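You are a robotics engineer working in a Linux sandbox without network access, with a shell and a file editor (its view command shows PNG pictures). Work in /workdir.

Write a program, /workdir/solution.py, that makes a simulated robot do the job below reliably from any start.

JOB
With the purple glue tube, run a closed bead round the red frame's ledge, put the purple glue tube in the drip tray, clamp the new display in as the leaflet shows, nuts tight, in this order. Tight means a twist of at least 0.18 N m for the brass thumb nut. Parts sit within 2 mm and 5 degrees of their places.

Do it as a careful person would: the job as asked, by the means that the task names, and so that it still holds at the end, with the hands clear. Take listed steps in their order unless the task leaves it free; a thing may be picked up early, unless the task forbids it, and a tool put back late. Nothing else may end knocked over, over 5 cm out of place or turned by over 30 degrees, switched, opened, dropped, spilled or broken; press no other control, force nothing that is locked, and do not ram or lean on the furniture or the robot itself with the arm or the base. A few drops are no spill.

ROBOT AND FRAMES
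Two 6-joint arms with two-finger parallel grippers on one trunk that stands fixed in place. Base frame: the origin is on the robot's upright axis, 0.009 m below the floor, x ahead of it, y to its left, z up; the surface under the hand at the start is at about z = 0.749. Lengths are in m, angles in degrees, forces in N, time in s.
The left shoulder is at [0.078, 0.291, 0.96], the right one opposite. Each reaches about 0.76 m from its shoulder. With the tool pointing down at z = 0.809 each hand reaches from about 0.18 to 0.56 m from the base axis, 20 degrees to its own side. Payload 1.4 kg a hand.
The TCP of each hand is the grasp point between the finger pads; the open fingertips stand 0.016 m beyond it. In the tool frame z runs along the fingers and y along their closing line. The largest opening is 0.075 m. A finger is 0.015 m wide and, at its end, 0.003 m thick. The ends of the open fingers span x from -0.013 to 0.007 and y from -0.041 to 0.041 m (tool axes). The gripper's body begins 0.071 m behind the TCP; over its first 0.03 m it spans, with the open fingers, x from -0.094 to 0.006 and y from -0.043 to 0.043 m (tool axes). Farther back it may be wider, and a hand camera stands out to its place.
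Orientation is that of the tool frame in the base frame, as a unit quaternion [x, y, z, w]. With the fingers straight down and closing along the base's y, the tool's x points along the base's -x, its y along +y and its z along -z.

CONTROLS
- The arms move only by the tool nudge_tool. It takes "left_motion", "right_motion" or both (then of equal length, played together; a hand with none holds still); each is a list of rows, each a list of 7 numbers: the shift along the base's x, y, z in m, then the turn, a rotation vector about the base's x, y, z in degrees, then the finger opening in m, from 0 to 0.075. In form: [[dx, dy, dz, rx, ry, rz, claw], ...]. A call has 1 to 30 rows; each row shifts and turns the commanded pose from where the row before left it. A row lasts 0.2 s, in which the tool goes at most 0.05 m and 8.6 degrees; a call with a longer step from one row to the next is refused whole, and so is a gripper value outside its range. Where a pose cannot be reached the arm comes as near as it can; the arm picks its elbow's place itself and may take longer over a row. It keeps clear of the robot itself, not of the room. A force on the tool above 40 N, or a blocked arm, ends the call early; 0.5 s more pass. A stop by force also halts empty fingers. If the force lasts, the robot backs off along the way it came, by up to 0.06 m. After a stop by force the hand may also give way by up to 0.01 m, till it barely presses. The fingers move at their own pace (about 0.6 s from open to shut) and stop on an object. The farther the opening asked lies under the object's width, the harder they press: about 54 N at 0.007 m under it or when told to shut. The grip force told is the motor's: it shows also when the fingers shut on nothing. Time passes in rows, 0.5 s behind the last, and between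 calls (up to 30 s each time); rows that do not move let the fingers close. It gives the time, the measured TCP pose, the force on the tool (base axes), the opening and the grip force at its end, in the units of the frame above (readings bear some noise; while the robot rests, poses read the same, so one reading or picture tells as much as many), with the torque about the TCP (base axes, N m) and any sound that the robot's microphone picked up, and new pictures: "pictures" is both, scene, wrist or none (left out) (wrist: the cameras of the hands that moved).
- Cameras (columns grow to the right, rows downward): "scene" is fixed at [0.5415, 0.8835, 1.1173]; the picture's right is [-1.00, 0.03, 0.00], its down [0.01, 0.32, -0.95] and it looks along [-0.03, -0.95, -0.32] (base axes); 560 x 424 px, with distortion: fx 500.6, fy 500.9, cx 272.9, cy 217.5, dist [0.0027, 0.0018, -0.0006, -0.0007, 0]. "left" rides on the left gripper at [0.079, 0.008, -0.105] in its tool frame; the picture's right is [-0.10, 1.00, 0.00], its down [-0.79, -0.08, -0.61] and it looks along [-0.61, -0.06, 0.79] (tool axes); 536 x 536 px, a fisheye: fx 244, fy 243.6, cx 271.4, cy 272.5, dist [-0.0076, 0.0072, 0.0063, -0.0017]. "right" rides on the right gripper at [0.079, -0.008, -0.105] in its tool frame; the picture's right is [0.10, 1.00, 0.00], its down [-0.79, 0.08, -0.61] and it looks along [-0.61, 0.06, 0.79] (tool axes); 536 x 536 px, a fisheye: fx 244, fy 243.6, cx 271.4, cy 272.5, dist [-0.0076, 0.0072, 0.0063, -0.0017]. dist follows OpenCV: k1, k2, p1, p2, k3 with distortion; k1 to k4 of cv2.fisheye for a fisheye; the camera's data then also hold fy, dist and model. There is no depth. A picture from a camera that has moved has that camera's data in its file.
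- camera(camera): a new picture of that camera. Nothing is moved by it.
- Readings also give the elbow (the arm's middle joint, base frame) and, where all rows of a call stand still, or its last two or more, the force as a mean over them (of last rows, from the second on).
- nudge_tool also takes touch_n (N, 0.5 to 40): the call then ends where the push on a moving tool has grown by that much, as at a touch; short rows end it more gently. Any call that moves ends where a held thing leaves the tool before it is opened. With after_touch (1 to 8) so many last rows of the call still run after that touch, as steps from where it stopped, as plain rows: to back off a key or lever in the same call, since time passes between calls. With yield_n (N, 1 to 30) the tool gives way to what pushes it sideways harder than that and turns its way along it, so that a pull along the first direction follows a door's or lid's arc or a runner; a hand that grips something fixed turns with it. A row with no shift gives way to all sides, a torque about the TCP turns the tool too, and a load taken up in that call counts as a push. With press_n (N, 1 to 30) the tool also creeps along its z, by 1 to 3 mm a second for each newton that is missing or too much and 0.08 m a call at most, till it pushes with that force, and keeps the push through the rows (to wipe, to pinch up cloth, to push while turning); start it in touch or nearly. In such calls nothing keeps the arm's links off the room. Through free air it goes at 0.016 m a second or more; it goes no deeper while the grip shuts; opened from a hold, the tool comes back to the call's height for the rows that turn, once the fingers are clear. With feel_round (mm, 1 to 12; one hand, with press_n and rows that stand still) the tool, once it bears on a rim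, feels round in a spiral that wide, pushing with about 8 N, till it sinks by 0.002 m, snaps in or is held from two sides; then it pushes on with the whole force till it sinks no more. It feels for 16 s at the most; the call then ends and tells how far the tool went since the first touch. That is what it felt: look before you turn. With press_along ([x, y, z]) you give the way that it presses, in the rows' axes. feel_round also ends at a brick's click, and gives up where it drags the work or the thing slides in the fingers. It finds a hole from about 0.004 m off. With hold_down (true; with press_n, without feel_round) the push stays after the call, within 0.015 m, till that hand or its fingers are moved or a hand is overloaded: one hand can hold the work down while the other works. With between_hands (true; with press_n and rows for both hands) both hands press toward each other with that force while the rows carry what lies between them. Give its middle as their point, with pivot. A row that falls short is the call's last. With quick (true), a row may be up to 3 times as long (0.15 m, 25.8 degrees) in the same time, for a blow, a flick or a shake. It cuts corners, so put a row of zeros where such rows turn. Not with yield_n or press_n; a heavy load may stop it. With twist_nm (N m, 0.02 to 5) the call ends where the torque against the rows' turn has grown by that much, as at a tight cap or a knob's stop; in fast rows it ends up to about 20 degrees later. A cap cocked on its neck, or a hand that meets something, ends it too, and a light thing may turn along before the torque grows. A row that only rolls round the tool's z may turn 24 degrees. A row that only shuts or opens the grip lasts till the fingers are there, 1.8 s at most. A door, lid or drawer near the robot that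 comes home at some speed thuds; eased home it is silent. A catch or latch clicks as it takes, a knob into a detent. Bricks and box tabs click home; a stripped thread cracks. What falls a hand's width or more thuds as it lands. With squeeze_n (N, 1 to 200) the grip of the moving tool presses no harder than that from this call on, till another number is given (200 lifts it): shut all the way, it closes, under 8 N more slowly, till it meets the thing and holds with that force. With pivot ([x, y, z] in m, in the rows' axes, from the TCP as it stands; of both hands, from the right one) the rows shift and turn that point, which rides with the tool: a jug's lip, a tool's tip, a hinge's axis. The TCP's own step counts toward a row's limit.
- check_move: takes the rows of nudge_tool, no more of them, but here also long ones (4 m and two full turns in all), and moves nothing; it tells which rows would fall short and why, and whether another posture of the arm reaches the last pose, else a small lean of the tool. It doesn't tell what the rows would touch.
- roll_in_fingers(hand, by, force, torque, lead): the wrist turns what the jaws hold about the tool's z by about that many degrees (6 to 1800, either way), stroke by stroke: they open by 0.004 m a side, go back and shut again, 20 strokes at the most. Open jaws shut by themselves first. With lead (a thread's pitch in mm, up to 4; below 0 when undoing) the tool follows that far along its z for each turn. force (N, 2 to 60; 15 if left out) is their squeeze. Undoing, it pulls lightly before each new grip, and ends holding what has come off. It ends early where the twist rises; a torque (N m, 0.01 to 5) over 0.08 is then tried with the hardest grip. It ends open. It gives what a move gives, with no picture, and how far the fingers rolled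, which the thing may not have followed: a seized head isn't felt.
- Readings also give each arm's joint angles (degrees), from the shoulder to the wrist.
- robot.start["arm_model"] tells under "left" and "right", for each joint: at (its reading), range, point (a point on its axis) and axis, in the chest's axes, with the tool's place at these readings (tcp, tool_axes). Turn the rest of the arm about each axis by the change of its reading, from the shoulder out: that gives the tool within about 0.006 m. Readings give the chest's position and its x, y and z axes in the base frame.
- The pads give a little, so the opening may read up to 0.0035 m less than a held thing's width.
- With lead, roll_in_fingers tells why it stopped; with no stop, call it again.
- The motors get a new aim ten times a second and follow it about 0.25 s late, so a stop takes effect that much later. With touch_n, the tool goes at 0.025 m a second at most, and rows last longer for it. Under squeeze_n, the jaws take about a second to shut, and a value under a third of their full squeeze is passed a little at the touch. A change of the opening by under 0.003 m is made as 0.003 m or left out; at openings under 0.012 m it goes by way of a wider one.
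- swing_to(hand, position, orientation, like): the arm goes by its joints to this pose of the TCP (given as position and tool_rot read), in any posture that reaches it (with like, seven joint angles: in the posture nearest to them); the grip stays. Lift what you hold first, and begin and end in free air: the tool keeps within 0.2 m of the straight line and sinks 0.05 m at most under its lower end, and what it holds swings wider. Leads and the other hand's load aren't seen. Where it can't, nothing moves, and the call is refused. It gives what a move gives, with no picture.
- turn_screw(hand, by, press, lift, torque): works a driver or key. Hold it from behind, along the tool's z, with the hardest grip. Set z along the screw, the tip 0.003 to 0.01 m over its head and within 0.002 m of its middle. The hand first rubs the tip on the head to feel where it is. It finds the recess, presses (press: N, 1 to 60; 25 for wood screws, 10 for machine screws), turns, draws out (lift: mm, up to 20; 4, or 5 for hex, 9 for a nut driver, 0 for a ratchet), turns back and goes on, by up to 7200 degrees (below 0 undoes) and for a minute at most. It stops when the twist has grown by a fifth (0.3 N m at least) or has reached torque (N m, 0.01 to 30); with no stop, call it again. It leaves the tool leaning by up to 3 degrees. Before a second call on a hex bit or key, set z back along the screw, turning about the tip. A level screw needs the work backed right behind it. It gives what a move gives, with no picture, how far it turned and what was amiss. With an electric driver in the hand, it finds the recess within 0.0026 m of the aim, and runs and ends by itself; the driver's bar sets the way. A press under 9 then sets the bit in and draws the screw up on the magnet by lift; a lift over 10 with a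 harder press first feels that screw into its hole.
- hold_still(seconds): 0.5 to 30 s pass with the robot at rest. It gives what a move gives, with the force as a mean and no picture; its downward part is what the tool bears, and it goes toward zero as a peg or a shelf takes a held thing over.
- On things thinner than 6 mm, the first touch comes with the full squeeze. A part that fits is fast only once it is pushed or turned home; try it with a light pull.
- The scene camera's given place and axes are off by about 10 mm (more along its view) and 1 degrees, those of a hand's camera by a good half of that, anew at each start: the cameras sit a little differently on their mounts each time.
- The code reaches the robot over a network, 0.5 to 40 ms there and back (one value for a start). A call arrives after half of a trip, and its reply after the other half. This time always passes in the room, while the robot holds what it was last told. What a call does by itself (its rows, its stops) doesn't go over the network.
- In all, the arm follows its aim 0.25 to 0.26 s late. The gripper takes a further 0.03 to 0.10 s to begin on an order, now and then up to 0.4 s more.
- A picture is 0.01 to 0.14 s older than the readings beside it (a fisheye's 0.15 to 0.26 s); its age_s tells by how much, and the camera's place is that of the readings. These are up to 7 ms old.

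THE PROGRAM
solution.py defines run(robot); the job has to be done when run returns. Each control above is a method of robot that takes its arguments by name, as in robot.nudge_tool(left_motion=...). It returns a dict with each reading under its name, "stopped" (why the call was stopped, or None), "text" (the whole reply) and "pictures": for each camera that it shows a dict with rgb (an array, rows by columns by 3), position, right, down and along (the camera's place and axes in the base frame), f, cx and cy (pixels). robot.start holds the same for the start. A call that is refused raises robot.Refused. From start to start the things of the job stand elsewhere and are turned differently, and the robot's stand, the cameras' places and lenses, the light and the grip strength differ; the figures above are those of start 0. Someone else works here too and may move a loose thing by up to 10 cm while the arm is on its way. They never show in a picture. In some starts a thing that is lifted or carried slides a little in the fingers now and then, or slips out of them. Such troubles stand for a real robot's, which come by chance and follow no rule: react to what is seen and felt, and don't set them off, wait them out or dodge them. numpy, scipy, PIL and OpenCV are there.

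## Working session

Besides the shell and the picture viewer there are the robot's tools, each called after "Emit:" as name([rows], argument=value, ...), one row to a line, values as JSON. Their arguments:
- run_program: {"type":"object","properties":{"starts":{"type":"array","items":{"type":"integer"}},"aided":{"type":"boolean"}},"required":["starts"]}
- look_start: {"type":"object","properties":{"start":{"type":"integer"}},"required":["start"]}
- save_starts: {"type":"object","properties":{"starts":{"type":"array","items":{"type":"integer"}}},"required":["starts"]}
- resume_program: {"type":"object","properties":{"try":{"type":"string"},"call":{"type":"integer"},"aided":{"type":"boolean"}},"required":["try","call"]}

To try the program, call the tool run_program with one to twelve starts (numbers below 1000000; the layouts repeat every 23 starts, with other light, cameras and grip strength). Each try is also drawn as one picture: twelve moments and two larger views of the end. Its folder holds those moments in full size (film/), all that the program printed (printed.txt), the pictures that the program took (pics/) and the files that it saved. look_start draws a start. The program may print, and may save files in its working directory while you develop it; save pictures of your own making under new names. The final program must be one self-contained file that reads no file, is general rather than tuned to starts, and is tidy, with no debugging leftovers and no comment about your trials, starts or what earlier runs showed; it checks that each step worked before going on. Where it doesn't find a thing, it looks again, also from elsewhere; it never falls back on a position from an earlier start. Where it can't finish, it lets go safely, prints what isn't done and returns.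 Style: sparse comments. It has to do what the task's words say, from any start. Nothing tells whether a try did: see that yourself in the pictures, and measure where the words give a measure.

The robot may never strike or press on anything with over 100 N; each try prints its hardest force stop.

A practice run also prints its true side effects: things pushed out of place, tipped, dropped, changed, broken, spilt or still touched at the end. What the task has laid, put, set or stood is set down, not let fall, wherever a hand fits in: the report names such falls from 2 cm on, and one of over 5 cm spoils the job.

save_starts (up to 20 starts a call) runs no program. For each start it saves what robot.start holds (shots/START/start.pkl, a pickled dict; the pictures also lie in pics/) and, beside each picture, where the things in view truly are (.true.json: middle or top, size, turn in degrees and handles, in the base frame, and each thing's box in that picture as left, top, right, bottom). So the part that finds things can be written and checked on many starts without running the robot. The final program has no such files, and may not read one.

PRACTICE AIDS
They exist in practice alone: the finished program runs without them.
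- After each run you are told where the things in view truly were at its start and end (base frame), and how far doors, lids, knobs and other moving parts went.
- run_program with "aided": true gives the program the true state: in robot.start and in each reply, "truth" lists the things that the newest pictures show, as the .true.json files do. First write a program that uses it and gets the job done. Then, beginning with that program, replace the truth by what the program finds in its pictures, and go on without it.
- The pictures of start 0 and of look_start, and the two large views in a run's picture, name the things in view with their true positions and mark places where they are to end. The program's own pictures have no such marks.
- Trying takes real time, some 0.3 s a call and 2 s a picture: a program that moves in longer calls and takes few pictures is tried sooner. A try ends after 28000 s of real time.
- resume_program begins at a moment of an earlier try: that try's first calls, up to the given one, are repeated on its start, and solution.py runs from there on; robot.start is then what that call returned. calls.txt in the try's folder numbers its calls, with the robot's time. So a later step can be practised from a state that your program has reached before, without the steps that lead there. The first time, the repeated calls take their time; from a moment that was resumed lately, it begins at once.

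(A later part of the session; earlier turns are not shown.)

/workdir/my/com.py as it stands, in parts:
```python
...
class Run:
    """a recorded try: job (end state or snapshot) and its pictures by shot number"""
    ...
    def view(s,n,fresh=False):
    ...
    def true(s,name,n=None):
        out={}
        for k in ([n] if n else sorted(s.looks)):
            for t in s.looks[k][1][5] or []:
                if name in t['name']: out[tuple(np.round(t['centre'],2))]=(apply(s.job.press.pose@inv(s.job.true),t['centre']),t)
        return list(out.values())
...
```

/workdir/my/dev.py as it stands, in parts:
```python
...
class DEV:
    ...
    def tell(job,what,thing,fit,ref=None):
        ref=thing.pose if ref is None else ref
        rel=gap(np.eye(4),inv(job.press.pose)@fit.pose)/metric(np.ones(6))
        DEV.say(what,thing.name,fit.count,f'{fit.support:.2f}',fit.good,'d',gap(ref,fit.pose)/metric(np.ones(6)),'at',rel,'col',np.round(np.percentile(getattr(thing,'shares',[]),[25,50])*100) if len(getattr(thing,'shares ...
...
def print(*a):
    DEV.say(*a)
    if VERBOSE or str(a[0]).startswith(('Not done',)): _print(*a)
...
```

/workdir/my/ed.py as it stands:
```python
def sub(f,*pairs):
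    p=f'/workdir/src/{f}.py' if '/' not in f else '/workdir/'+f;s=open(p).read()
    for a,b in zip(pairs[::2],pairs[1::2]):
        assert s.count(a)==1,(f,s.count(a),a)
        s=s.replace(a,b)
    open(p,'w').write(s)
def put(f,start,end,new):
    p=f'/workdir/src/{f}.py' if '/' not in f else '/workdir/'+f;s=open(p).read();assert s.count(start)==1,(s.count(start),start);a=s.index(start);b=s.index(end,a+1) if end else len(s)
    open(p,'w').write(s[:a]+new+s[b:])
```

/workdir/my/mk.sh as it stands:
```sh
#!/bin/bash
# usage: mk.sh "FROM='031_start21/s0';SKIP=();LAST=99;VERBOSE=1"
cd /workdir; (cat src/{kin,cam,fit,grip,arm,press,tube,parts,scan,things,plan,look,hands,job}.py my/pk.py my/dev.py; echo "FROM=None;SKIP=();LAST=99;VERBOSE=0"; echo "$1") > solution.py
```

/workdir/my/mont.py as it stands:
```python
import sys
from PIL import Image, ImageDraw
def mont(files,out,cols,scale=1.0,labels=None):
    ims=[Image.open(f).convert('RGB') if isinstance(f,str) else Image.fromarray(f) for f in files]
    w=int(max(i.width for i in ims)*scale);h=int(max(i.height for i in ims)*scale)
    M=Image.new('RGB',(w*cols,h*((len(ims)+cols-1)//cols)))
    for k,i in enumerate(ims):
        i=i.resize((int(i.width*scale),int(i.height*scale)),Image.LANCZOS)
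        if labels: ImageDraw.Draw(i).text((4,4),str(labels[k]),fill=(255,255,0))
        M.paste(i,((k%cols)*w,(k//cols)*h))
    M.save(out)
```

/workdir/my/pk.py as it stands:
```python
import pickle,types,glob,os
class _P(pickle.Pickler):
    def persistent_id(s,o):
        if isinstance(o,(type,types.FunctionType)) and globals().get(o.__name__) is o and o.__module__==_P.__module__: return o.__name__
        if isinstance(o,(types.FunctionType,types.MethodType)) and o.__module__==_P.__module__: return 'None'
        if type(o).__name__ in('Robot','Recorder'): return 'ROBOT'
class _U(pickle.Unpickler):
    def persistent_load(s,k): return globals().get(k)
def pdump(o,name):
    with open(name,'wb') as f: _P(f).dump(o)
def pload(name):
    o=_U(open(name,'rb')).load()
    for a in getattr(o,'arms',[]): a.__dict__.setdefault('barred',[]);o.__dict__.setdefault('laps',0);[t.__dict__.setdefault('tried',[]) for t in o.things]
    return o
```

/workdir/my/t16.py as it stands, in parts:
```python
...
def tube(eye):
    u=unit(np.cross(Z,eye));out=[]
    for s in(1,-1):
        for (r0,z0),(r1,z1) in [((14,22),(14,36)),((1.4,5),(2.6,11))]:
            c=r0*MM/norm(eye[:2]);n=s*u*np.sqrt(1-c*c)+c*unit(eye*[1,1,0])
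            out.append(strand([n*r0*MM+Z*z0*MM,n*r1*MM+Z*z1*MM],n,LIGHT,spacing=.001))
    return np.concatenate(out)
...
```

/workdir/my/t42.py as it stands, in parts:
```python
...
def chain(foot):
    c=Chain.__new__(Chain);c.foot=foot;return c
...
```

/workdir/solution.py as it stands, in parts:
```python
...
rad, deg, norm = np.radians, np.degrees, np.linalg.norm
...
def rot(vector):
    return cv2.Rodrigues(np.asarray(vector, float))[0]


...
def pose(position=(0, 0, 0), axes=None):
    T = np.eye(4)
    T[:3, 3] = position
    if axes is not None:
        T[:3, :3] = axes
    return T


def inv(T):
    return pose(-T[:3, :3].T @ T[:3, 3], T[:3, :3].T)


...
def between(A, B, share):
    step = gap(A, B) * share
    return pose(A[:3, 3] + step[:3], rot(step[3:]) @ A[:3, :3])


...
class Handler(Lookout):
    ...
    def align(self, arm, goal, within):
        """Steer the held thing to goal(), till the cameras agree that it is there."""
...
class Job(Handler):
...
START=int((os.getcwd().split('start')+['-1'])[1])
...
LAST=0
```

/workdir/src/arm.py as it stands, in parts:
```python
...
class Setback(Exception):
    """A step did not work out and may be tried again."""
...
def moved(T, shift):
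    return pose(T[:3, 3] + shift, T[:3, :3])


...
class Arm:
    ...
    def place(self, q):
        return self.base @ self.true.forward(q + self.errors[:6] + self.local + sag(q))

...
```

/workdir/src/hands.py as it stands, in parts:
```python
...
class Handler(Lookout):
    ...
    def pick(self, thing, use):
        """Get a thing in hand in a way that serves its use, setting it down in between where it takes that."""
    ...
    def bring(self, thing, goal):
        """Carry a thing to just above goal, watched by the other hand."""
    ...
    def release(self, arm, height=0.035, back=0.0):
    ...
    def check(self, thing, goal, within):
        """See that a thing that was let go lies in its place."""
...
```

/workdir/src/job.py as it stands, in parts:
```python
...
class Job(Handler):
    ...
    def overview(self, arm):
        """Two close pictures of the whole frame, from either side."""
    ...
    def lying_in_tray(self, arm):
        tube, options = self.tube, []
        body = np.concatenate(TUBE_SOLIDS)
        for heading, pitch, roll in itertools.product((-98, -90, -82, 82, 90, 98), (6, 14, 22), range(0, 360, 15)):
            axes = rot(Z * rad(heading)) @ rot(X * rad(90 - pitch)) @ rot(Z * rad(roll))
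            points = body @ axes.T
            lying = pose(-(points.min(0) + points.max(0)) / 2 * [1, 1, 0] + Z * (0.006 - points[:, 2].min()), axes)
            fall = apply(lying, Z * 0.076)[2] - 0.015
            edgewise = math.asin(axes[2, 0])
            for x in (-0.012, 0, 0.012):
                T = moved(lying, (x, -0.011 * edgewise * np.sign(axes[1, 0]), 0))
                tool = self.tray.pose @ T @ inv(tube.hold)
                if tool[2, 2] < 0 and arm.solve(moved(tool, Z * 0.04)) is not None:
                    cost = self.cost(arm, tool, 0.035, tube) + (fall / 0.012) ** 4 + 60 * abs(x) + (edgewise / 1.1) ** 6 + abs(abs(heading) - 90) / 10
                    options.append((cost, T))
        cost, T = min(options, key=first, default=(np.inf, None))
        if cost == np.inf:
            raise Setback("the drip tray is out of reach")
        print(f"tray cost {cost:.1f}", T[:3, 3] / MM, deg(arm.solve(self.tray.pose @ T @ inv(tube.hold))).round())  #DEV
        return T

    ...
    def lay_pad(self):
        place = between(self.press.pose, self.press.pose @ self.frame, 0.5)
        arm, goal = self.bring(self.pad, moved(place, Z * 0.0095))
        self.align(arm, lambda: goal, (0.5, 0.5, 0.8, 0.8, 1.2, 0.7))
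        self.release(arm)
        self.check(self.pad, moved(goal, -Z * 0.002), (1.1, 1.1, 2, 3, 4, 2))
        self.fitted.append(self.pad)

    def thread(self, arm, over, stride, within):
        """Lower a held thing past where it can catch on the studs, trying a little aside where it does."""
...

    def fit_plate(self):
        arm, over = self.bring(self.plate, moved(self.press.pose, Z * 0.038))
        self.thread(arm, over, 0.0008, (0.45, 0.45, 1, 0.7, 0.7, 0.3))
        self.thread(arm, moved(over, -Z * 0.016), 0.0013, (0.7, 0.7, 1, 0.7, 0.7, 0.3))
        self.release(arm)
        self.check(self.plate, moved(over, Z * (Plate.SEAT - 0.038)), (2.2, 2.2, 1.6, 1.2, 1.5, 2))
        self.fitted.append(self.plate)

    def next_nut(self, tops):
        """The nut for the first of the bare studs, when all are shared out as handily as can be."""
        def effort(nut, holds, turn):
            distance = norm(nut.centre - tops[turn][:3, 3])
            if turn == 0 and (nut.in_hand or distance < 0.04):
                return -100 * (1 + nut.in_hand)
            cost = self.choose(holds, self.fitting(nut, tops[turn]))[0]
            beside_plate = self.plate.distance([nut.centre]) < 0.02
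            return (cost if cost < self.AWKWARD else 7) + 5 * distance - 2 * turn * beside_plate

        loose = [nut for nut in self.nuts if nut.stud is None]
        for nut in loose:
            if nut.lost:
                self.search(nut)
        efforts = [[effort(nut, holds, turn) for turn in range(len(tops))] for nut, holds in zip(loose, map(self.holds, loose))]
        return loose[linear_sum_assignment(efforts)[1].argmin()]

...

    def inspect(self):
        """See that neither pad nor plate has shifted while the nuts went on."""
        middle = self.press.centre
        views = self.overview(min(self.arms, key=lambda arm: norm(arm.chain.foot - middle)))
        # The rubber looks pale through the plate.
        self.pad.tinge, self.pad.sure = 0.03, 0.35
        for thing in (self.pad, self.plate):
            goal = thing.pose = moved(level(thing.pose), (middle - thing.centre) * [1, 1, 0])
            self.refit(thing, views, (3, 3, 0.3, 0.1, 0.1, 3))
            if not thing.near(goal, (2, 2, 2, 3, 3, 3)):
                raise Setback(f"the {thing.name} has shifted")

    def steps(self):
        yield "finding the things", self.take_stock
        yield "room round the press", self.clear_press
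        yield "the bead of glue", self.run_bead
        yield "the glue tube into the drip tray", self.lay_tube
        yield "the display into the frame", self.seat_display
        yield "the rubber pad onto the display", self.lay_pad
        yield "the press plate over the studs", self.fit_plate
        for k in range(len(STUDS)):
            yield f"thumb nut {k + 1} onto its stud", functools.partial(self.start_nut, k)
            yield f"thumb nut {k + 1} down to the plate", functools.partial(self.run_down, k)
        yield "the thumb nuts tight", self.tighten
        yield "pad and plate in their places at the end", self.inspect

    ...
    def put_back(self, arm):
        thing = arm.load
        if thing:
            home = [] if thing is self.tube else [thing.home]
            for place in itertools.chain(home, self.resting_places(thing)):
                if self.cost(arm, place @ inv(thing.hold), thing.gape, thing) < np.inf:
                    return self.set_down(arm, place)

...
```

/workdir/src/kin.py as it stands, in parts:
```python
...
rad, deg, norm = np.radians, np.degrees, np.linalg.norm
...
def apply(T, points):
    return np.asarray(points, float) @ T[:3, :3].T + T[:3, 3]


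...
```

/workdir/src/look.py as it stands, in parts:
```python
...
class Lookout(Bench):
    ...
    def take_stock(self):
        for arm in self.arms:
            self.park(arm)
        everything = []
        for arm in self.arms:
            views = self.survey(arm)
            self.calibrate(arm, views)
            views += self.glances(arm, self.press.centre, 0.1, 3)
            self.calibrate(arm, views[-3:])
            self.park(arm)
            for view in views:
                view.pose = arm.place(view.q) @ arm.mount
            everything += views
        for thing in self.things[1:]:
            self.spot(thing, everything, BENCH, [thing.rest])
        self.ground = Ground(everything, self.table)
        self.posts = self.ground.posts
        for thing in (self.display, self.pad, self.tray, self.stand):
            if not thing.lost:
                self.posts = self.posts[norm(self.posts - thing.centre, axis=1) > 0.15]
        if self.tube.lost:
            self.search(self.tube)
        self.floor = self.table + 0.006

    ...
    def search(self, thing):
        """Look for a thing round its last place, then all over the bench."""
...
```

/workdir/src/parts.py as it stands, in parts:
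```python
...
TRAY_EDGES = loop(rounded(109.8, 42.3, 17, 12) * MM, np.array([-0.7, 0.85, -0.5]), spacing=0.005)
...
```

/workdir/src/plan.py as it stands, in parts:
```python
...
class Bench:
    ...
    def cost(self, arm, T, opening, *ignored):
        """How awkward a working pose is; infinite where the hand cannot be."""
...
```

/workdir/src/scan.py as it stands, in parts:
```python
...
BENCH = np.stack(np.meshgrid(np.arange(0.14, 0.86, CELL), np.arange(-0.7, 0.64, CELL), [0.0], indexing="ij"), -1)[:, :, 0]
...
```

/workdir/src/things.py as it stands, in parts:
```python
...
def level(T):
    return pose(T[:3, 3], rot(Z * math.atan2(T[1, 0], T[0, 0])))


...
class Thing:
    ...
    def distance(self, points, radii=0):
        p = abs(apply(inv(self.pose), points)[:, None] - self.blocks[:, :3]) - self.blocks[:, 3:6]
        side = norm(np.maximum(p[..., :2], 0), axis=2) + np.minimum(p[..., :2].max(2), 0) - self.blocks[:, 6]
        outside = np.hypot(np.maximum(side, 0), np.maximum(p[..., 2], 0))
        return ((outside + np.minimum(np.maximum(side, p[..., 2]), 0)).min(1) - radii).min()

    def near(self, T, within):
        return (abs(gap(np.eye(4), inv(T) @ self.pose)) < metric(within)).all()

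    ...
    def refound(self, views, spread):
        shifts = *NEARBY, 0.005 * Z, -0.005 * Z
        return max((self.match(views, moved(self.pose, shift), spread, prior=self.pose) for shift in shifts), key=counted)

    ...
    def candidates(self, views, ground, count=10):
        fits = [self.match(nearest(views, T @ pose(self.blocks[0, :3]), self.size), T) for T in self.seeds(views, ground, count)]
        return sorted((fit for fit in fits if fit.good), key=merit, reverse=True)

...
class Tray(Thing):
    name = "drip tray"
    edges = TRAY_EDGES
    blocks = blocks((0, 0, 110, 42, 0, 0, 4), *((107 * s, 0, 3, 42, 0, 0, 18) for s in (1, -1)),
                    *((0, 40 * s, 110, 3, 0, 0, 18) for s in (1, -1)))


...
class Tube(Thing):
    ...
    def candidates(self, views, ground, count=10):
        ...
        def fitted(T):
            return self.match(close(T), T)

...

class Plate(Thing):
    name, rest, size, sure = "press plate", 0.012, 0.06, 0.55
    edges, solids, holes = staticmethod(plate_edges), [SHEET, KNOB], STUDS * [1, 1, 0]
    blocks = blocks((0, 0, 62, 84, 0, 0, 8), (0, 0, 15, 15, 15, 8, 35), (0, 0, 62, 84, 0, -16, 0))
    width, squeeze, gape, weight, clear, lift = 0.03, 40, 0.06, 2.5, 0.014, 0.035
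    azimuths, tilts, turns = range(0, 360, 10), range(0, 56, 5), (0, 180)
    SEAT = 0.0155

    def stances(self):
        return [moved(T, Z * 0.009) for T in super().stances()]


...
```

```bash
cd /workdir && cat > my/t80.py <<'E'
import sys,glob,os; sys.path.insert(0,'my')
from com import *
runs=sorted(glob.glob('runs/062*')+glob.glob('runs/05[246]*')+glob.glob('runs/047*'))[int(sys.argv[1])::2]
for d in runs:
    try: r=Run(os.path.basename(d));j0=pload(d+'/s0.pkl')
    except Exception as e: print(d,'skip');continue
    V=[r.view(n) for n in range(1,j0.shots+1)]
    for v in V: a=j0.arms[v.arm.side=='right'];v.pose=a.place(v.q)@a.mount
    tr=r.true('drip tray')
    if not tr: continue
    out=[]
    for spread in ((6,6,8,6,6,4),(6,6,2,.4,.4,4)):
        t=Tray();t.sure=.2;t.spread=spread
        fits=t.candidates(V,BENCH+Z*j0.table)
        e=[(apply(f.pose,Z*.009)-tr[0][0])*1e3 for f in fits]
        wrong=max([f.support for f,x in zip(fits,e) if norm(x)>15],default=0)
        out.append(f'{fits[0].support:.2f} {np.round(e[0]).astype(int)} w{wrong:.2f}')
    print(d[5:].replace('start',''),*out,sep=' | ',flush=True)
E
(python my/t80.py 0 > /tmp/a.txt & python my/t80.py 1 > /tmp/b.txt; wait); cat /tmp/a.txt /tmp/b.txt | sort -t'|' -k3 | tr -s ' '
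```

```text
runs/047_start69 skip
runs/047_start70 skip
runs/047_start72 skip
runs/047_start73 skip
runs/047_start75 skip
runs/047_start76 skip
runs/047_start77 skip
runs/047_start78 skip
runs/047_start79 skip
runs/047_start81 skip
runs/047_start85 skip
062_179 | 0.62 [ 5 -4 -6] w0.49 | 0.57 [-2 0 -1] w0.46
054_117 | 0.64 [ 0 -1 1] w0.59 | 0.64 [ 0 -1 1] w0.59
056_142 | 0.66 [ 2 1 -2] w0.45 | 0.64 [ 1 0 -1] w0.42
052_94 | 0.68 [-1 -2 2] w0.51 | 0.69 [-1 -2 2] w0.51
056_148 | 0.69 [ 5 -1 -2] w0.51 | 0.71 [ 5 -1 -1] w0.49
052_103 | 0.77 [0 5 1] w0.60 | 0.75 [-1 5 1] w0.58
056_153 | 0.79 [-1 0 1] w0.46 | 0.77 [-1 -1 1] w0.46
054_127 | 0.75 [ 5 0 -3] w0.67 | 0.78 [ 4 -2 -2] w0.65
052_114 | 0.79 [-1 0 2] w0.55 | 0.78 [-1 0 2] w0.56
054_133 | 0.81 [-1 0 -1] w0.47 | 0.79 [-2 0 1] w0.44
056_145 | 0.79 [3 0 0] w0.54 | 0.81 [ 2 -1 1] w0.55
056_151 | 0.81 [-1 1 0] w0.61 | 0.82 [-1 1 1] w0.60
052_112 | 0.80 [0 1 0] w0.64 | 0.83 [ 1 1 -2] w0.45
054_120 | 0.87 [ 0 0 -1] w0.59 | 0.84 [-1 0 0] w0.57
052_109 | 0.85 [ 2 -3 0] w0.53 | 0.85 [ 2 -3 1] w0.45
054_136 | 0.88 [0 0 0] w0.65 | 0.85 [0 0 1] w0.62
056_138 | 0.90 [ 0 -1 1] w0.53 | 0.88 [ 0 -1 2] w0.53
054_131 | 0.90 [1 2 0] w0.71 | 0.89 [0 1 1] w0.65
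052_106 | 0.91 [0 0 1] w0.62 | 0.91 [0 0 1] w0.63Traceback (most recent call last):
  File "/workdir/my/t80.py", line 7, in <module>
    V=[r.view(n) for n in range(1,j0.shots+1)]
       ~~~~~~^^^
  File "/workdir/my/com.py", line 177, in view
    a,l=s.looks[n];f=s.files[n-s.first];d=json.load(open(f[:-3]+'json'));d['rgb']=cv2.imread(f)[...,::-1]
                     ~~~~~~~^^^^^^^^^^^
IndexError: list index out of range
```

```bash
cd /workdir && sed -i "s/+glob.glob('runs\/047\*')//" my/t80.py && (python my/t80.py 0 > /tmp/a.txt & python my/t80.py 1 > /tmp/b.txt; wait); cat /tmp/a.txt /tmp/b.txt | sort -t'|' -k3 | tr -s ' ' | head -14; df -h /workdir | tail -1
python - <<'E'
import sys; sys.path.insert(0,'my')
from ed import *
sub('things','''    name = "drip tray"
    edges = TRAY_EDGES
''','''    name, sure = "drip tray", 0.5
    spread = (6, 6, 2, 0.4, 0.4, 4)
    edges = TRAY_EDGES
''','''class Plate(Thing):''','''class CoveredPad(Pad):
    """The rubber looks pale through the plate."""

    tinge, sure = 0.03, 0.35


class Plate(Thing):''')
sub('look','''        if self.tube.lost:
            self.search(self.tube)
''','''        for thing in (self.tube, self.tray):
            if thing.lost:
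                self.search(thing)
''')
put('job','    def fit_plate(self):','    def next_nut','''    def lower_plate(self):
        arm, over = self.bring(self.plate, moved(self.press.pose, Z * 0.038))
        self.thread(arm, over, 0.0008, (0.45, 0.45, 1, 0.7, 0.7, 0.3))
        self.thread(arm, moved(over, -Z * 0.016), 0.0013, (0.7, 0.7, 1, 0.7, 0.7, 0.3))
        self.release(arm)
        self.check(self.plate, moved(over, Z * (Plate.SEAT - 0.038)), (2.2, 2.2, 1.6, 1.2, 1.5, 2))
        self.fitted.append(self.plate)

    def uncover_pad(self):
        plate = self.plate
        if plate.lost:
            self.search(plate)
        if plate.in_hand or plate.distance([self.press.centre]) < 0.04:
            self.put_back(self.pick(plate, lambda arm, grasp: self.cost(arm, plate.home @ grasp, plate.gape, plate)))

    def centred(self):
        """Whether pad and plate both lie in the middle of the press."""
        middle = self.press.centre
        views = self.overview(min(self.arms, key=lambda arm: norm(arm.chain.foot - middle)))
        for kind, thing in ((CoveredPad, self.pad), (Plate, self.plate)):
            ideal = kind(moved(level(thing.pose), (middle - thing.centre) * [1, 1, 0]))
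            fit = ideal.refound(views, (3, 3, 0.3, 0.1, 0.1, 3))
            DEV.tell(self, "centred", ideal, fit)  #DEV
            if not fit.good or not ideal.near(fit.pose, (2, 2, 2, 3, 3, 3)):
                return False
        return True

    def fit_plate(self):
        if self.pad not in self.fitted:
            self.uncover_pad()
            self.lay_pad()
        if self.plate not in self.fitted:
            self.lower_plate()
        if not self.centred():
            self.fitted = [self.display]
            raise Setback("the rubber pad has shifted under the plate")

''')
put('job','    def inspect(self):','    def steps','''    def inspect(self):
        if not self.centred():
            raise Setback("the pad or the plate has shifted while the nuts went on")

''')
E
cat runs/056_start151/detail.txt | grep -E "== step|thread|check" | head -30; grep -h -B3 -A1 "check press plate" runs/05[246]*/detail.txt | grep "check press" | cut -d' ' -f5- | tr -s ' ' | paste - - - | head -20
```

```text
062_179 | 0.62 [ 5 -4 -6] w0.49 | 0.57 [-2 0 -1] w0.46
054_137 | 0.63 [-1 0 1] w0.54 | 0.60 [-1 0 1] w0.54
054_117 | 0.64 [ 0 -1 1] w0.59 | 0.64 [ 0 -1 1] w0.59
056_142 | 0.66 [ 2 1 -2] w0.45 | 0.64 [ 1 0 -1] w0.42
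054_130 | 0.74 [ 6 -4 -5] w0.46 | 0.69 [ 2 -2 -1] w0.46
052_94 | 0.68 [-1 -2 2] w0.51 | 0.69 [-1 -2 2] w0.51
056_148 | 0.69 [ 5 -1 -2] w0.51 | 0.71 [ 5 -1 -1] w0.49
052_107 | 0.71 [ 0 -2 0] w0.48 | 0.72 [ 0 -2 1] w0.50
056_149 | 0.77 [-2 0 2] w0.57 | 0.73 [-3 4 3] w0.58
054_134 | 0.75 [ 0 0 -2] w0.55 | 0.74 [ 0 0 -1] w0.55
052_111 | 0.76 [-1 1 -1] w0.54 | 0.74 [-1 1 0] w0.54
052_103 | 0.77 [0 5 1] w0.60 | 0.75 [-1 5 1] w0.58
056_153 | 0.79 [-1 0 1] w0.46 | 0.77 [-1 -1 1] w0.46
054_127 | 0.75 [ 5 0 -3] w0.67 | 0.78 [ 4 -2 -2] w0.65
/dev/vda        252G   18G   64G  22% /
[18] == step 0 finding the things True 90.8 cpu 22
[18] == step 1 room round the press True 90.8 cpu 25
[240] == step 2 the bead of glue True 1167.0 cpu 97
[243] == step 3 the glue tube into the drip tray True 1206.7 cpu 98
[257] == step 4 the display into the frame True 1323.7 cpu 104
[270] check rubber pad [-0.2  0.2  0.3 -0.2 -0.2  0.4]
[270] == step 5 the rubber pad onto the display True 1396.1 cpu 109
[287] thread [-0.  -0.1 -7. ]
[293] thread [ 0.9  0.1 -3.5]
[297] thread [ 0.8  0.2 -4.3]
[307] thread [ 1.1  0.7 -3.4]
[311] thread [ 0.8 -0.3 -3.6]
[321] thread [ 0.9 -0.1 -2.9]
[327] thread [-0.4  0.2 -3.7]
[335] thread [ 0.9  0.2 -3.2]
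[343] thread [ 0.9  0.7 -2.6]
[351] thread [ 0.6 -0.1 -4.8]
[355] thread [ 2.9  2.5 -2.2]
[361] thread [ 0.7 -0.2 -2.3]
[365] thread [ 1.9  0.9 -1.7]
[369] thread [ 0.6  0.8 -2.5]
[373] thread [ 2.9  3.5 -1.9]
[383] thread [ 0.3 -0.  -7.1]
[405] thread [ 0.1 -0.1 -7.5]
[411] thread [ 0.6 -0.2 -3.4]
[415] thread [ 0.9  0.1 -3.3]
[421] thread [ 0.2 -0.2 -3.8]
[425] thread [-0.4 -2.4 -5.7]
[427] check press plate [-0.   0.6  0.5  0.1 -0.1 -0.4]
[427] == step 6 the press plate over the studs True 2503.1 cpu 258
[ 1. 0.5 0. 0.1 0. -0.1]	[ 0. -0.7 -0.1 0. 0.5 0.4]	[ 0.1 -0.5 0.5 -0.1 0.2 0.1]
[-1.1 -0.4 -0.2 -0.1 -0.4 0.1]	[ 0.4 -2.1 1.2 0.1 0. -0.2]	[ 0. 0.1 0.2 -0.1 -0. -0.1]
[-0.8 -0.8 0.6 -0.1 -0. 0. ]	[-0.6 0.4 -0.1 -0.1 -0. 0. ]	[-0.4 0.5 -0.3 0. -0. -0.2]
[ 0.8 0.7 -0.1 -0.3 -0. -0.1]	[-0.9 0.1 0. -0.3 -0.1 0.1]	[ 0.5 0.3 -0.4 -0.1 0.3 -0.1]
[-0. -1. 0.5 -0.3 -0.2 0.1]	[-0.5 1.2 -0.7 0.6 -0.8 -0.5]	[ 0.3 -1.2 1. 0.2 0.1 0.2]
[-0.4 -0.5 1.1 0.1 0.3 0.1]	[ 0.4 0.4 0.1 -0.1 0.1 -0.3]	[ 0.3 -0.1 -0.3 0.3 -0.1 0.2]
[ 0.3 0.9 -0.1 0.1 -0. -0. ]	[-0. -0.7 0.5 -0.1 -0.2 0.2]	[-0.2 -0.1 0.9 0.1 0.3 0.2]
[-0.3 -1.1 0.2 -0. -0.2 -0.2]	[-0.6 0.3 -0.3 -0.2 0.1 -0.1]	[ 0. -0. 0.4 0.1 -0.2 -0.2]
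[ 1.2 0.1 -0.5 -0.1 0.1 -0.3]	[-1. -0.4 0. -0. -0.2 0. ]	[-0.2 -0.5 0.6 0.1 -0.2 0.1]
[-0.6 -1.1 0.1 0.1 -0.1 0.2]	[-0.2 0.1 0.1 0.2 -0.1 0. ]	[-0.1 -0.3 0. -0.1 0. 0.2]
[ 1. 0.6 -0.8 0. -0.1 0.1]	[ 0.7 -0.4 -0.4 0.1 0. 0. ]	[ 0.4 -0.4 0.8 -0.1 -0.2 0.1]
[-0. 0.6 0.5 0.1 -0.1 -0.4]	[-0.2 -0.4 -0.2 0.1 0. 0.4]	[ 0.2 -0.8 0.4 0. 0. 0.1]
[-0.1 -0.1 0.2 0.2 -0.1 -0. ]	[-0.5 -0.8 -0.2 -0.1 -0.3 -0.2]	[-0.1 -0.1 -0.1 0. 0.3 0.1]
```

```bash
cd /workdir && for d in runs/05[246]*; do echo -n "$(basename $d | sed s/start//): "; awk '/== step 5/{f=1} /== step 6/{f=0} f && /thread|Setback/' $d/detail.txt | sed -E 's/^\[[0-9]+\] (thread )?//; s/Setback.*/S/' | tr -s ' ' | tr '\n' ' ' | cut -c1-200; echo; done | grep -v '^$'
```

```text
052_103: [ 0.3 0.2 -7.1] 
052_105: [-0.7 -0.5 -6. ] 
052_106: [-0.4 -0.4 -7.4] 
052_107: S [-0. -0.5 -7.5] 
052_109: 
052_111: [-1.2 1.2 -6.5] 
052_112: [ 0.2 0.9 -7.7] 
052_113: [-0.1 0.2 -7.5] 
052_114: [ 1.9 -1. -1.3] [-0.7 0.3 -7.4] 
052_92: [ 0. -0.3 -8. ] 
052_94: [ 2. 0.8 -2.5] [ 0. -0. -6.6] S [ 1.4 -4.9 -4.5] [ 0.9 0. -4.8] S S S S S S S 
052_97: [ 0.4 -0.5 -7.7] 
054_117: [ 0.3 0.7 -7.6] [ 0.6 0.4 -6.6] 
054_118: [ 2.9 2.9 -1.8] [ 0.1 -0.5 -6.8] [ 0.6 -0. -5.6] 
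054_120: [-0.4 0.1 -7.5] [ 0.7 0.8 -6.1] 
054_123: [ 0.7 0.4 -8.4] [ 0.8 -0.4 -6.3] 
054_127: [ 0.8 0.2 -2.9] [ 0.4 -0.5 -6.1] [ 0.6 0.2 -3.2] [ 0.6 -0.6 -4.2] [ 0.9 0.1 -2.5] [ 1. 0.4 -1.5] [ 1. 0.5 -2.8] [1.1 0.4 1.2] [0.6 0.5 2.6] S [ 0.1 -0.1 -8. ] [ 0.2 -0.4 -5.9] 
054_130: 
054_131: [-0.3 -0.2 -8.1] [ 0.3 0.1 -6.2] 
054_132: [ 1.1 0.6 -5. ] [ 0.8 -0.1 -6.3] 
054_133: [ 0. 0.4 -6.7] [ 0.7 0.1 -5.5] [ 0.7 0.1 -5.7] [ 1.5 5.9 -5.8] [ 0.1 -1.1 -6.9] 
054_134: [ 0.2 0.3 -6.2] [-0.3 -0.8 -6.3] 
054_136: [ 0.5 -0. -5.7] [ 1. 1.1 -3. ] [ 0.7 0.9 -3. ] [-0.1 0.7 -4.1] [ 0.2 -1.1 -5.2] 
054_137: [-0.4 0. -6.1] [ 0.7 0.5 -3.2] [ 0.5 1. -6.3] 
056_138: [ 0. -0.1 -6.3] [ 0.9 -1.3 -3.6] [ 0.4 -0.8 -6. ] 
056_139: [ 0. 0.2 -5.2] [ 0.8 0.8 -5.8] 
056_142: [ 0.2 0.5 -6.8] [ 0.8 0.4 -6.2] 
056_144: [ 0.4 -0.8 -7. ] [ 0.5 0.7 -2.9] [ 0.6 0.7 -3.2] [ 0.3 1.1 -3.6] [ 0.9 -0.6 -3.3] [ 0.5 0.9 -3.3] [ 0.7 -0.8 -3.4] [ 0.6 1.4 -3. ] S [-0.1 0.9 -6. ] [ 1. -0.6 -3.4] S S [-0.2 1.5 -5.7] [ 0.3 0.7 -5.6]
056_145: [ 0.5 -0. -5.8] [ 0.5 0.7 -6.3] 
056_147: [-0.3 -0.7 -9.2] [ 0.2 0.1 -6.1] 
056_148: [ 0.3 0. -6.7] [ 0.8 0.8 -6.8] 
056_149: [ 0.6 0.8 -4.3] [-1.1 -0.6 -7.5] [ 0.4 0.5 -2.8] [ 0.6 -0.3 -6.6] 
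056_151: [-0. -0.1 -7. ] [ 0.9 0.1 -3.5] [ 0.8 0.2 -4.3] [ 1.1 0.7 -3.4] [ 0.8 -0.3 -3.6] [ 0.9 -0.1 -2.9] [-0.4 0.2 -3.7] [ 0.9 0.2 -3.2] S [ 0.9 0.7 -2.6] [ 0.6 -0.1 -4.8] [ 2.9 2.5 -2.2] [ 0.7 -0.2 -2.3] [ 
056_152: [-0.4 0.7 -7.1] [ 0.4 0.3 -5.5] 
056_153: [ 0.5 0.1 -7.1] [ 0.8 0.5 -6.8] 
056_158: [-0.3 -0.1 -7.4] [-0.1 0.1 -6. ] 
```

```bash
cd /workdir && cat > my/hook1.py <<'E'
SHORT=1;LAST=6
_lay=Job.lay_pad;_done=[]
def _off(self):
    if _done: return _lay(self)
    frame=self.frame;s=1 if START%2 else -1
    self.frame=frame@pose((-.016*s,-.005*s,0),rot(Z*rad(-8)))
    keep=self.frame;self.frame=frame
    place=between(self.press.pose,self.press.pose@keep,.5)
    arm,goal=self.bring(self.pad,moved(place,Z*.0095))
    self.align(arm,lambda:goal,(1,1,.8,.8,1.2,1.5))
    self.release(arm)
    self.pad.pose=moved(self.press.pose@inv(place)@goal,-Z*.002)
    self.fitted.append(self.pad);_done.append(1)
Job.lay_pad=_off
E
my/mk.sh "$(cat my/hook1.py)"; python -c "import ast;ast.parse(open('solution.py').read())"
```

```text
(no output)
```

Emit:
run_program(starts=[179,183,164,169,177,178], aided=true)

```text
start 179: the program ran to its end; ended at 1506 s after 1085 calls; force stops 0; side effects: dp plate is still touched; picture: runs/063_start179/film.png
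truly, at the start (base frame, m): purple glue tube middle [0.626, -0.12, 0.824], turned -45.0 degrees; red frame middle [0.48, -0.039, 0.75], turned 174.0 degrees; drip top [0.668, 0.141, 0.739], turned -93.0 degrees; new display middle [0.423, 0.176, 0.748], turned 177.0 degrees; rubber press pad middle [0.528, 0.17, 0.752], turned -93.0 degrees; clear press plate middle [0.586, -0.299, 0.763], turned 155.0 degrees; brass thumb nut middle [0.404, -0.026, 0.745], turned -98.0 degrees; brass thumb nut middle [0.393, -0.405, 0.742], turned -114.0 degrees; brass thumb nut middle [0.443, -0.184, 0.748], turned 100.0 degrees; brass thumb nut middle [0.351, -0.052, 0.742], turned -55.0 degrees; display rest middle [0.473, 0.173, 0.741], turned -93.0 degrees; clamp rest middle [0.47, -0.274, 0.741], turned -96.0 degrees; glue stand middle [0.626, -0.12, 0.766], turned -135.0 degrees; drip tray middle [0.668, 0.141, 0.744], turned -93.0 degrees
truly, at the end (base frame, m): purple glue tube middle [0.656, 0.145, 0.75], turned -11.0 degrees; red frame middle [0.48, -0.039, 0.75], turned 174.0 degrees; drip top [0.668, 0.141, 0.739], turned -93.0 degrees; new display middle [0.48, -0.039, 0.753], turned 174.0 degrees; rubber press pad middle [0.472, -0.041, 0.758], turned -100.0 degrees; clear press plate middle [0.491, -0.04, 0.8], turned -95.0 degrees; brass thumb nut middle [0.331, -0.008, 0.748], turned -134.0 degrees; brass thumb nut middle [0.393, -0.405, 0.742], turned -114.0 degrees; brass thumb nut middle [0.443, -0.184, 0.748], turned 100.0 degrees; brass thumb nut middle [0.351, -0.052, 0.742], turned -55.0 degrees; glue stand middle [0.625, -0.12, 0.766], turned -135.0 degrees; display rest middle [0.473, 0.173, 0.741], turned -93.0 degrees; clamp rest middle [0.47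, -0.274, 0.741], turned -96.0 degrees; drip tray middle [0.668, 0.141, 0.744], turned -93.0 degrees; leaflet middle [0.822, 0.02, 0.867], turned -98.0 degrees
Not done: the press plate over the studs
0:88.2 1:268.2 2:446.8 3:482.1 4:570.9 5:643.7 6:1505.5 pics 174 cpu 194

start 183: the program ran to its end; ended at 1976 s after 1456 calls; force stops 0; side effects: none; picture: runs/063_start183/film.png
truly, at the start (base frame, m): purple glue tube middle [0.508, 0.091, 0.831], turned 12.0 degrees; red frame middle [0.389, 0.098, 0.758], turned 180.0 degrees; drip top [0.559, 0.288, 0.746], turned -90.0 degrees; new display middle [0.333, 0.304, 0.755], turned -172.0 degrees; rubber press pad middle [0.437, 0.319, 0.759], turned -82.0 degrees; clear press plate middle [0.494, -0.188, 0.772], turned -111.0 degrees; brass thumb nut middle [0.31, 0.022, 0.749], turned -150.0 degrees; brass thumb nut middle [0.25, -0.14, 0.749], turned -35.0 degrees; brass thumb nut middle [0.245, -0.246, 0.749], turned 43.0 degrees; brass thumb nut middle [0.297, 0.097, 0.749], turned -172.0 degrees; display rest middle [0.383, 0.311, 0.748], turned -82.0 degrees; clamp rest middle [0.439, -0.138, 0.748], turned -90.0 degrees; glue stand middle [0.508, 0.091, 0.773], turned -78.0 degrees; drip tray middle [0.559, 0.288, 0.751], turned -90.0 degrees; teal mister middle [0.419, -0.367, 0.796], turned -90.0 degrees; leaflet middle [0.726, 0.142, 0.875], turned -91.0 degrees
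truly, at the end (base frame, m): purple glue tube middle [0.552, 0.291, 0.757], turned -11.0 degrees; red frame middle [0.389, 0.097, 0.758], turned 180.0 degrees; drip top [0.559, 0.288, 0.746], turned -90.0 degrees; new display middle [0.389, 0.098, 0.76], turned 180.0 degrees; rubber press pad middle [0.389, 0.097, 0.765], turned -90.0 degrees; clear press plate middle [0.388, 0.097, 0.787], turned -90.0 degrees; brass thumb nut middle [0.261, 0.01, 0.749], turned 106.0 degrees; brass thumb nut middle [0.25, -0.14, 0.749], turned -35.0 degrees; brass thumb nut middle [0.245, -0.246, 0.749], turned 43.0 degrees; brass thumb nut middle [0.297, 0.097, 0.749], turned -172.0 degrees; display rest middle [0.383, 0.311, 0.748], turned -82.0 degrees; glue stand middle [0.51, 0.092, 0.773], turned -80.0 degrees; drip tray middle [0.559, 0.288, 0.751], turned -90.0 degrees; clamp rest middle [0.439, -0.138, 0.748], turned -90.0 degrees; leaflet middle [0.726, 0.142, 0.875], turned -91.0 degrees; blue port board middle [0.447, 0.627, 0.757], turned -90.0 degrees
0:91.5 1:167.6 2:337.1 3:372.4 4:488.0 5:557.9 6:1976.5 pics 310 cpu 321

start 164: the program ran to its end; ended at 1141 s after 819 calls; force stops 0; side effects: none; picture: runs/063_start164/film.png
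truly, at the start (base frame, m): purple glue tube middle [0.665, 0.082, 0.835], turned -24.0 degrees; red frame middle [0.531, 0.088, 0.761], turned -177.0 degrees; drip top [0.713, 0.29, 0.75], turned -96.0 degrees; new display middle [0.428, 0.31, 0.759], turned -168.0 degrees; rubber press pad middle [0.531, 0.332, 0.763], turned -78.0 degrees; clear press plate middle [0.692, -0.13, 0.772], turned -16.0 degrees; brass thumb nut middle [0.407, 0.129, 0.753], turned -9.0 degrees; brass thumb nut middle [0.407, -0.213, 0.753], turned -142.0 degrees; brass thumb nut middle [0.426, -0.004, 0.753], turned 71.0 degrees; brass thumb nut middle [0.418, -0.307, 0.753], turned -141.0 degrees; display rest middle [0.477, 0.321, 0.752], turned -78.0 degrees; clamp rest middle [0.557, -0.146, 0.752], turned -87.0 degrees; glue stand middle [0.665, 0.082, 0.777], turned -114.0 degrees
truly, at the end (base frame, m): purple glue tube middle [0.709, 0.286, 0.761], turned 1.0 degrees; red frame middle [0.531, 0.088, 0.761], turned -177.0 degrees; drip top [0.713, 0.29, 0.75], turned -97.0 degrees; new display middle [0.531, 0.088, 0.763], turned -177.0 degrees; rubber press pad middle [0.532, 0.088, 0.769], turned -87.0 degrees; clear press plate middle [0.532, 0.089, 0.79], turned 92.0 degrees; brass thumb nut middle [0.396, 0.034, 0.753], turned -28.0 degrees; brass thumb nut middle [0.407, -0.213, 0.753], turned -142.0 degrees; brass thumb nut middle [0.426, -0.004, 0.753], turned 71.0 degrees; brass thumb nut middle [0.418, -0.307, 0.753], turned -141.0 degrees; glue stand middle [0.665, 0.082, 0.777], turned -114.0 degrees; clamp rest middle [0.557, -0.146, 0.752], turned -87.0 degrees; display rest middle [0.477, 0.32, 0.752], turned -78.0 degrees; drip tray middle [0.713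, 0.29, 0.755], turned -97.0 degrees; leaflet middle [0.897, 0.154, 0.878], turned -89.0 degrees
0:97.4 1:97.4 2:267.7 3:303.1 4:390.5 5:467.8 6:1141.0 pics 158 cpu 116

start 169: the program ran to its end; ended at 1306 s after 898 calls; force stops 0; side effects: none; picture: runs/063_start169/film.png
truly, at the start (base frame, m): purple glue tube middle [0.709, 0.163, 0.823], turned -28.0 degrees; red frame middle [0.528, 0.149, 0.75], turned -177.0 degrees; drip top [0.698, 0.374, 0.738], turned -83.0 degrees; new display middle [0.449, 0.4, 0.748], turned 175.0 degrees; rubber press pad middle [0.553, 0.391, 0.751], turned -95.0 degrees; clear press plate middle [0.685, -0.05, 0.759], turned -176.0 degrees; brass thumb nut middle [0.384, 0.22, 0.741], turned -153.0 degrees; brass thumb nut middle [0.54, -0.134, 0.747], turned -44.0 degrees; brass thumb nut middle [0.453, 0.055, 0.741], turned -116.0 degrees; brass thumb nut middle [0.524, -0.243, 0.741], turned 36.0 degrees; cleaning caddy middle [0.466, -0.4, 0.751], turned -87.0 degrees; yellow lens brush middle [0.576, -0.394, 0.787], turned -87.0 degrees; display rest middle [0.499, 0.396, 0.741], turned -95.0 degrees; teal mister middle [0.582, -0.314, 0.789], turned -87.0 degrees; orange squeegee middle [0.59, -0.468, 0.765], turned -67.0 degrees; red dust blower middle [0.685, -0.378, 0.793], turned -87.0 degrees
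truly, at the end (base frame, m): purple glue tube middle [0.693, 0.372, 0.749], turned 0.0 degrees; red frame middle [0.528, 0.149, 0.75], turned -177.0 degrees; drip top [0.696, 0.374, 0.738], turned -83.0 degrees; new display middle [0.527, 0.149, 0.752], turned -177.0 degrees; rubber press pad middle [0.528, 0.15, 0.757], turned 93.0 degrees; clear press plate middle [0.527, 0.149, 0.779], turned -87.0 degrees; brass thumb nut middle [0.384, 0.22, 0.741], turned -153.0 degrees; brass thumb nut middle [0.54, -0.134, 0.747], turned -44.0 degrees; brass thumb nut middle [0.453, 0.055, 0.741], turned -116.0 degrees; brass thumb nut middle [0.524, -0.243, 0.741], turned 36.0 degrees; clamp rest middle [0.532, -0.079, 0.741], turned -86.0 degrees; glue stand middle [0.709, 0.163, 0.765], turned -118.0 degrees; display rest middle [0.499, 0.396, 0.741], turned -95.0 degrees; teal mister middle [0.582, -0.314, 0.789], turned -87.0 degrees; drip tray middle [0.696, 0.374, 0.743], turned -83.0 degrees; blue swab tube middle [0.681, -0.293, 0.775], turned -87.0 degrees
0:92.5 1:92.5 2:256.1 3:295.4 4:441.2 5:530.0 6:1306.2 pics 165 cpu 123

start 177: the program ran to its end; ended at 1014 s after 705 calls; force stops 0; side effects: none; picture: runs/063_start177/film.png
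truly, at the start (base frame, m): purple glue tube middle [0.556, -0.089, 0.829], turned -22.0 degrees; red frame middle [0.392, 0.015, 0.755], turned 175.0 degrees; drip top [0.592, 0.101, 0.744], turned -109.0 degrees; new display middle [0.347, 0.254, 0.753], turned -176.0 degrees; rubber press pad middle [0.452, 0.261, 0.757], turned -86.0 degrees; clear press plate middle [0.397, -0.209, 0.77], turned -99.0 degrees; brass thumb nut middle [0.308, -0.059, 0.749], turned -27.0 degrees; brass thumb nut middle [0.338, -0.347, 0.747], turned 145.0 degrees; brass thumb nut middle [0.586, -0.194, 0.747], turned 139.0 degrees; brass thumb nut middle [0.278, -0.181, 0.753], turned 30.0 degrees; clamp rest middle [0.343, -0.201, 0.746], turned -99.0 degrees; display rest middle [0.397, 0.258, 0.746], turned -86.0 degrees; glue stand middle [0.556, -0.089, 0.771], turned -112.0 degrees; drip tray middle [0.592, 0.101, 0.749], turned -109.0 degrees; teal mister middle [0.378, -0.451, 0.794], turned -95.0 degrees; blue swab tube middle [0.479, -0.445, 0.781], turned -95.0 degrees
truly, at the end (base frame, m): purple glue tube middle [0.587, 0.098, 0.755], turned -5.0 degrees; red frame middle [0.392, 0.015, 0.755], turned 175.0 degrees; drip top [0.592, 0.101, 0.744], turned -109.0 degrees; new display middle [0.391, 0.015, 0.757], turned 175.0 degrees; rubber press pad middle [0.392, 0.014, 0.763], turned -95.0 degrees; clear press plate middle [0.392, 0.015, 0.784], turned -96.0 degrees; brass thumb nut middle [0.308, -0.059, 0.749], turned -27.0 degrees; brass thumb nut middle [0.338, -0.347, 0.747], turned 145.0 degrees; brass thumb nut middle [0.586, -0.194, 0.747], turned 139.0 degrees; brass thumb nut middle [0.278, -0.181, 0.753], turned 30.0 degrees; display rest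 middle [0.397, 0.258, 0.746], turned -86.0 degrees; glue stand middle [0.556, -0.089, 0.771], turned -112.0 degrees; drip tray middle [0.592, 0.101, 0.749], turned -109.0 degrees; clamp rest middle [0.343, -0.201, 0.746], turned -99.0 degrees; leaflet middle [0.781, 0.008, 0.872], turned -94.0 degrees; blue port board middle [0.498, 0.536, 0.755], turned -95.0 degrees
0:94.0 1:94.0 2:270.2 3:304.9 4:388.4 5:461.9 6:1014.2 pics 141 cpu 105

start 178: the program ran to its end; ended at 1408 s after 1017 calls; force stops 0; side effects: none; picture: runs/063_start178/film.png
truly, at the start (base frame, m): purple glue tube middle [0.671, -0.072, 0.832], turned -5.0 degrees; red frame middle [0.487, -0.005, 0.758], turned -178.0 degrees; drip top [0.643, 0.126, 0.747], turned 82.0 degrees; new display middle [0.386, 0.244, 0.756], turned 176.0 degrees; rubber press pad middle [0.491, 0.236, 0.76], turned -94.0 degrees; clear press plate middle [0.464, -0.222, 0.772], turned -91.0 degrees; brass thumb nut middle [0.407, 0.017, 0.752], turned -108.0 degrees; brass thumb nut middle [0.397, -0.372, 0.75], turned 88.0 degrees; brass thumb nut middle [0.399, 0.075, 0.75], turned 113.0 degrees; brass thumb nut middle [0.387, -0.092, 0.75], turned -61.0 degrees; display rest middle [0.436, 0.24, 0.749], turned -94.0 degrees; clamp rest middle [0.581, -0.258, 0.749], turned -89.0 degrees; drip tray middle [0.643, 0.126, 0.752], turned 82.0 degrees
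truly, at the end (base frame, m): purple glue tube middle [0.647, 0.129, 0.758], turned -18.0 degrees; red frame middle [0.487, -0.005, 0.758], turned -177.0 degrees; drip top [0.643, 0.126, 0.747], turned 82.0 degrees; new display middle [0.487, -0.004, 0.761], turned -177.0 degrees; rubber press pad middle [0.488, -0.005, 0.766], turned -87.0 degrees; clear press plate middle [0.487, -0.005, 0.787], turned -88.0 degrees; brass thumb nut middle [0.407, 0.017, 0.752], turned -108.0 degrees; brass thumb nut middle [0.397, -0.372, 0.75], turned 88.0 degrees; brass thumb nut middle [0.399, 0.075, 0.75], turned 113.0 degrees; brass thumb nut middle [0.387, -0.092, 0.75], turned -61.0 degrees; display rest middle [0.436, 0.24, 0.749], turned -94.0 degrees; glue stand middle [0.671, -0.072, 0.774], turned -95.0 degrees; drip tray middle [0.643, 0.126, 0.752], turned 82.0 degrees; clamp rest middle [0.581, -0.258, 0.749], turned -89.0 degrees; leaflet middle [0.857, 0.036, 0.875], turned -89.0 degrees; blue port board middle [0.521, 0.526, 0.758], turned -88.0 degrees
0:91.2 1:91.2 2:289.6 3:321.4 4:580.6 5:659.1 6:1408.1 pics 185 cpu 155
```

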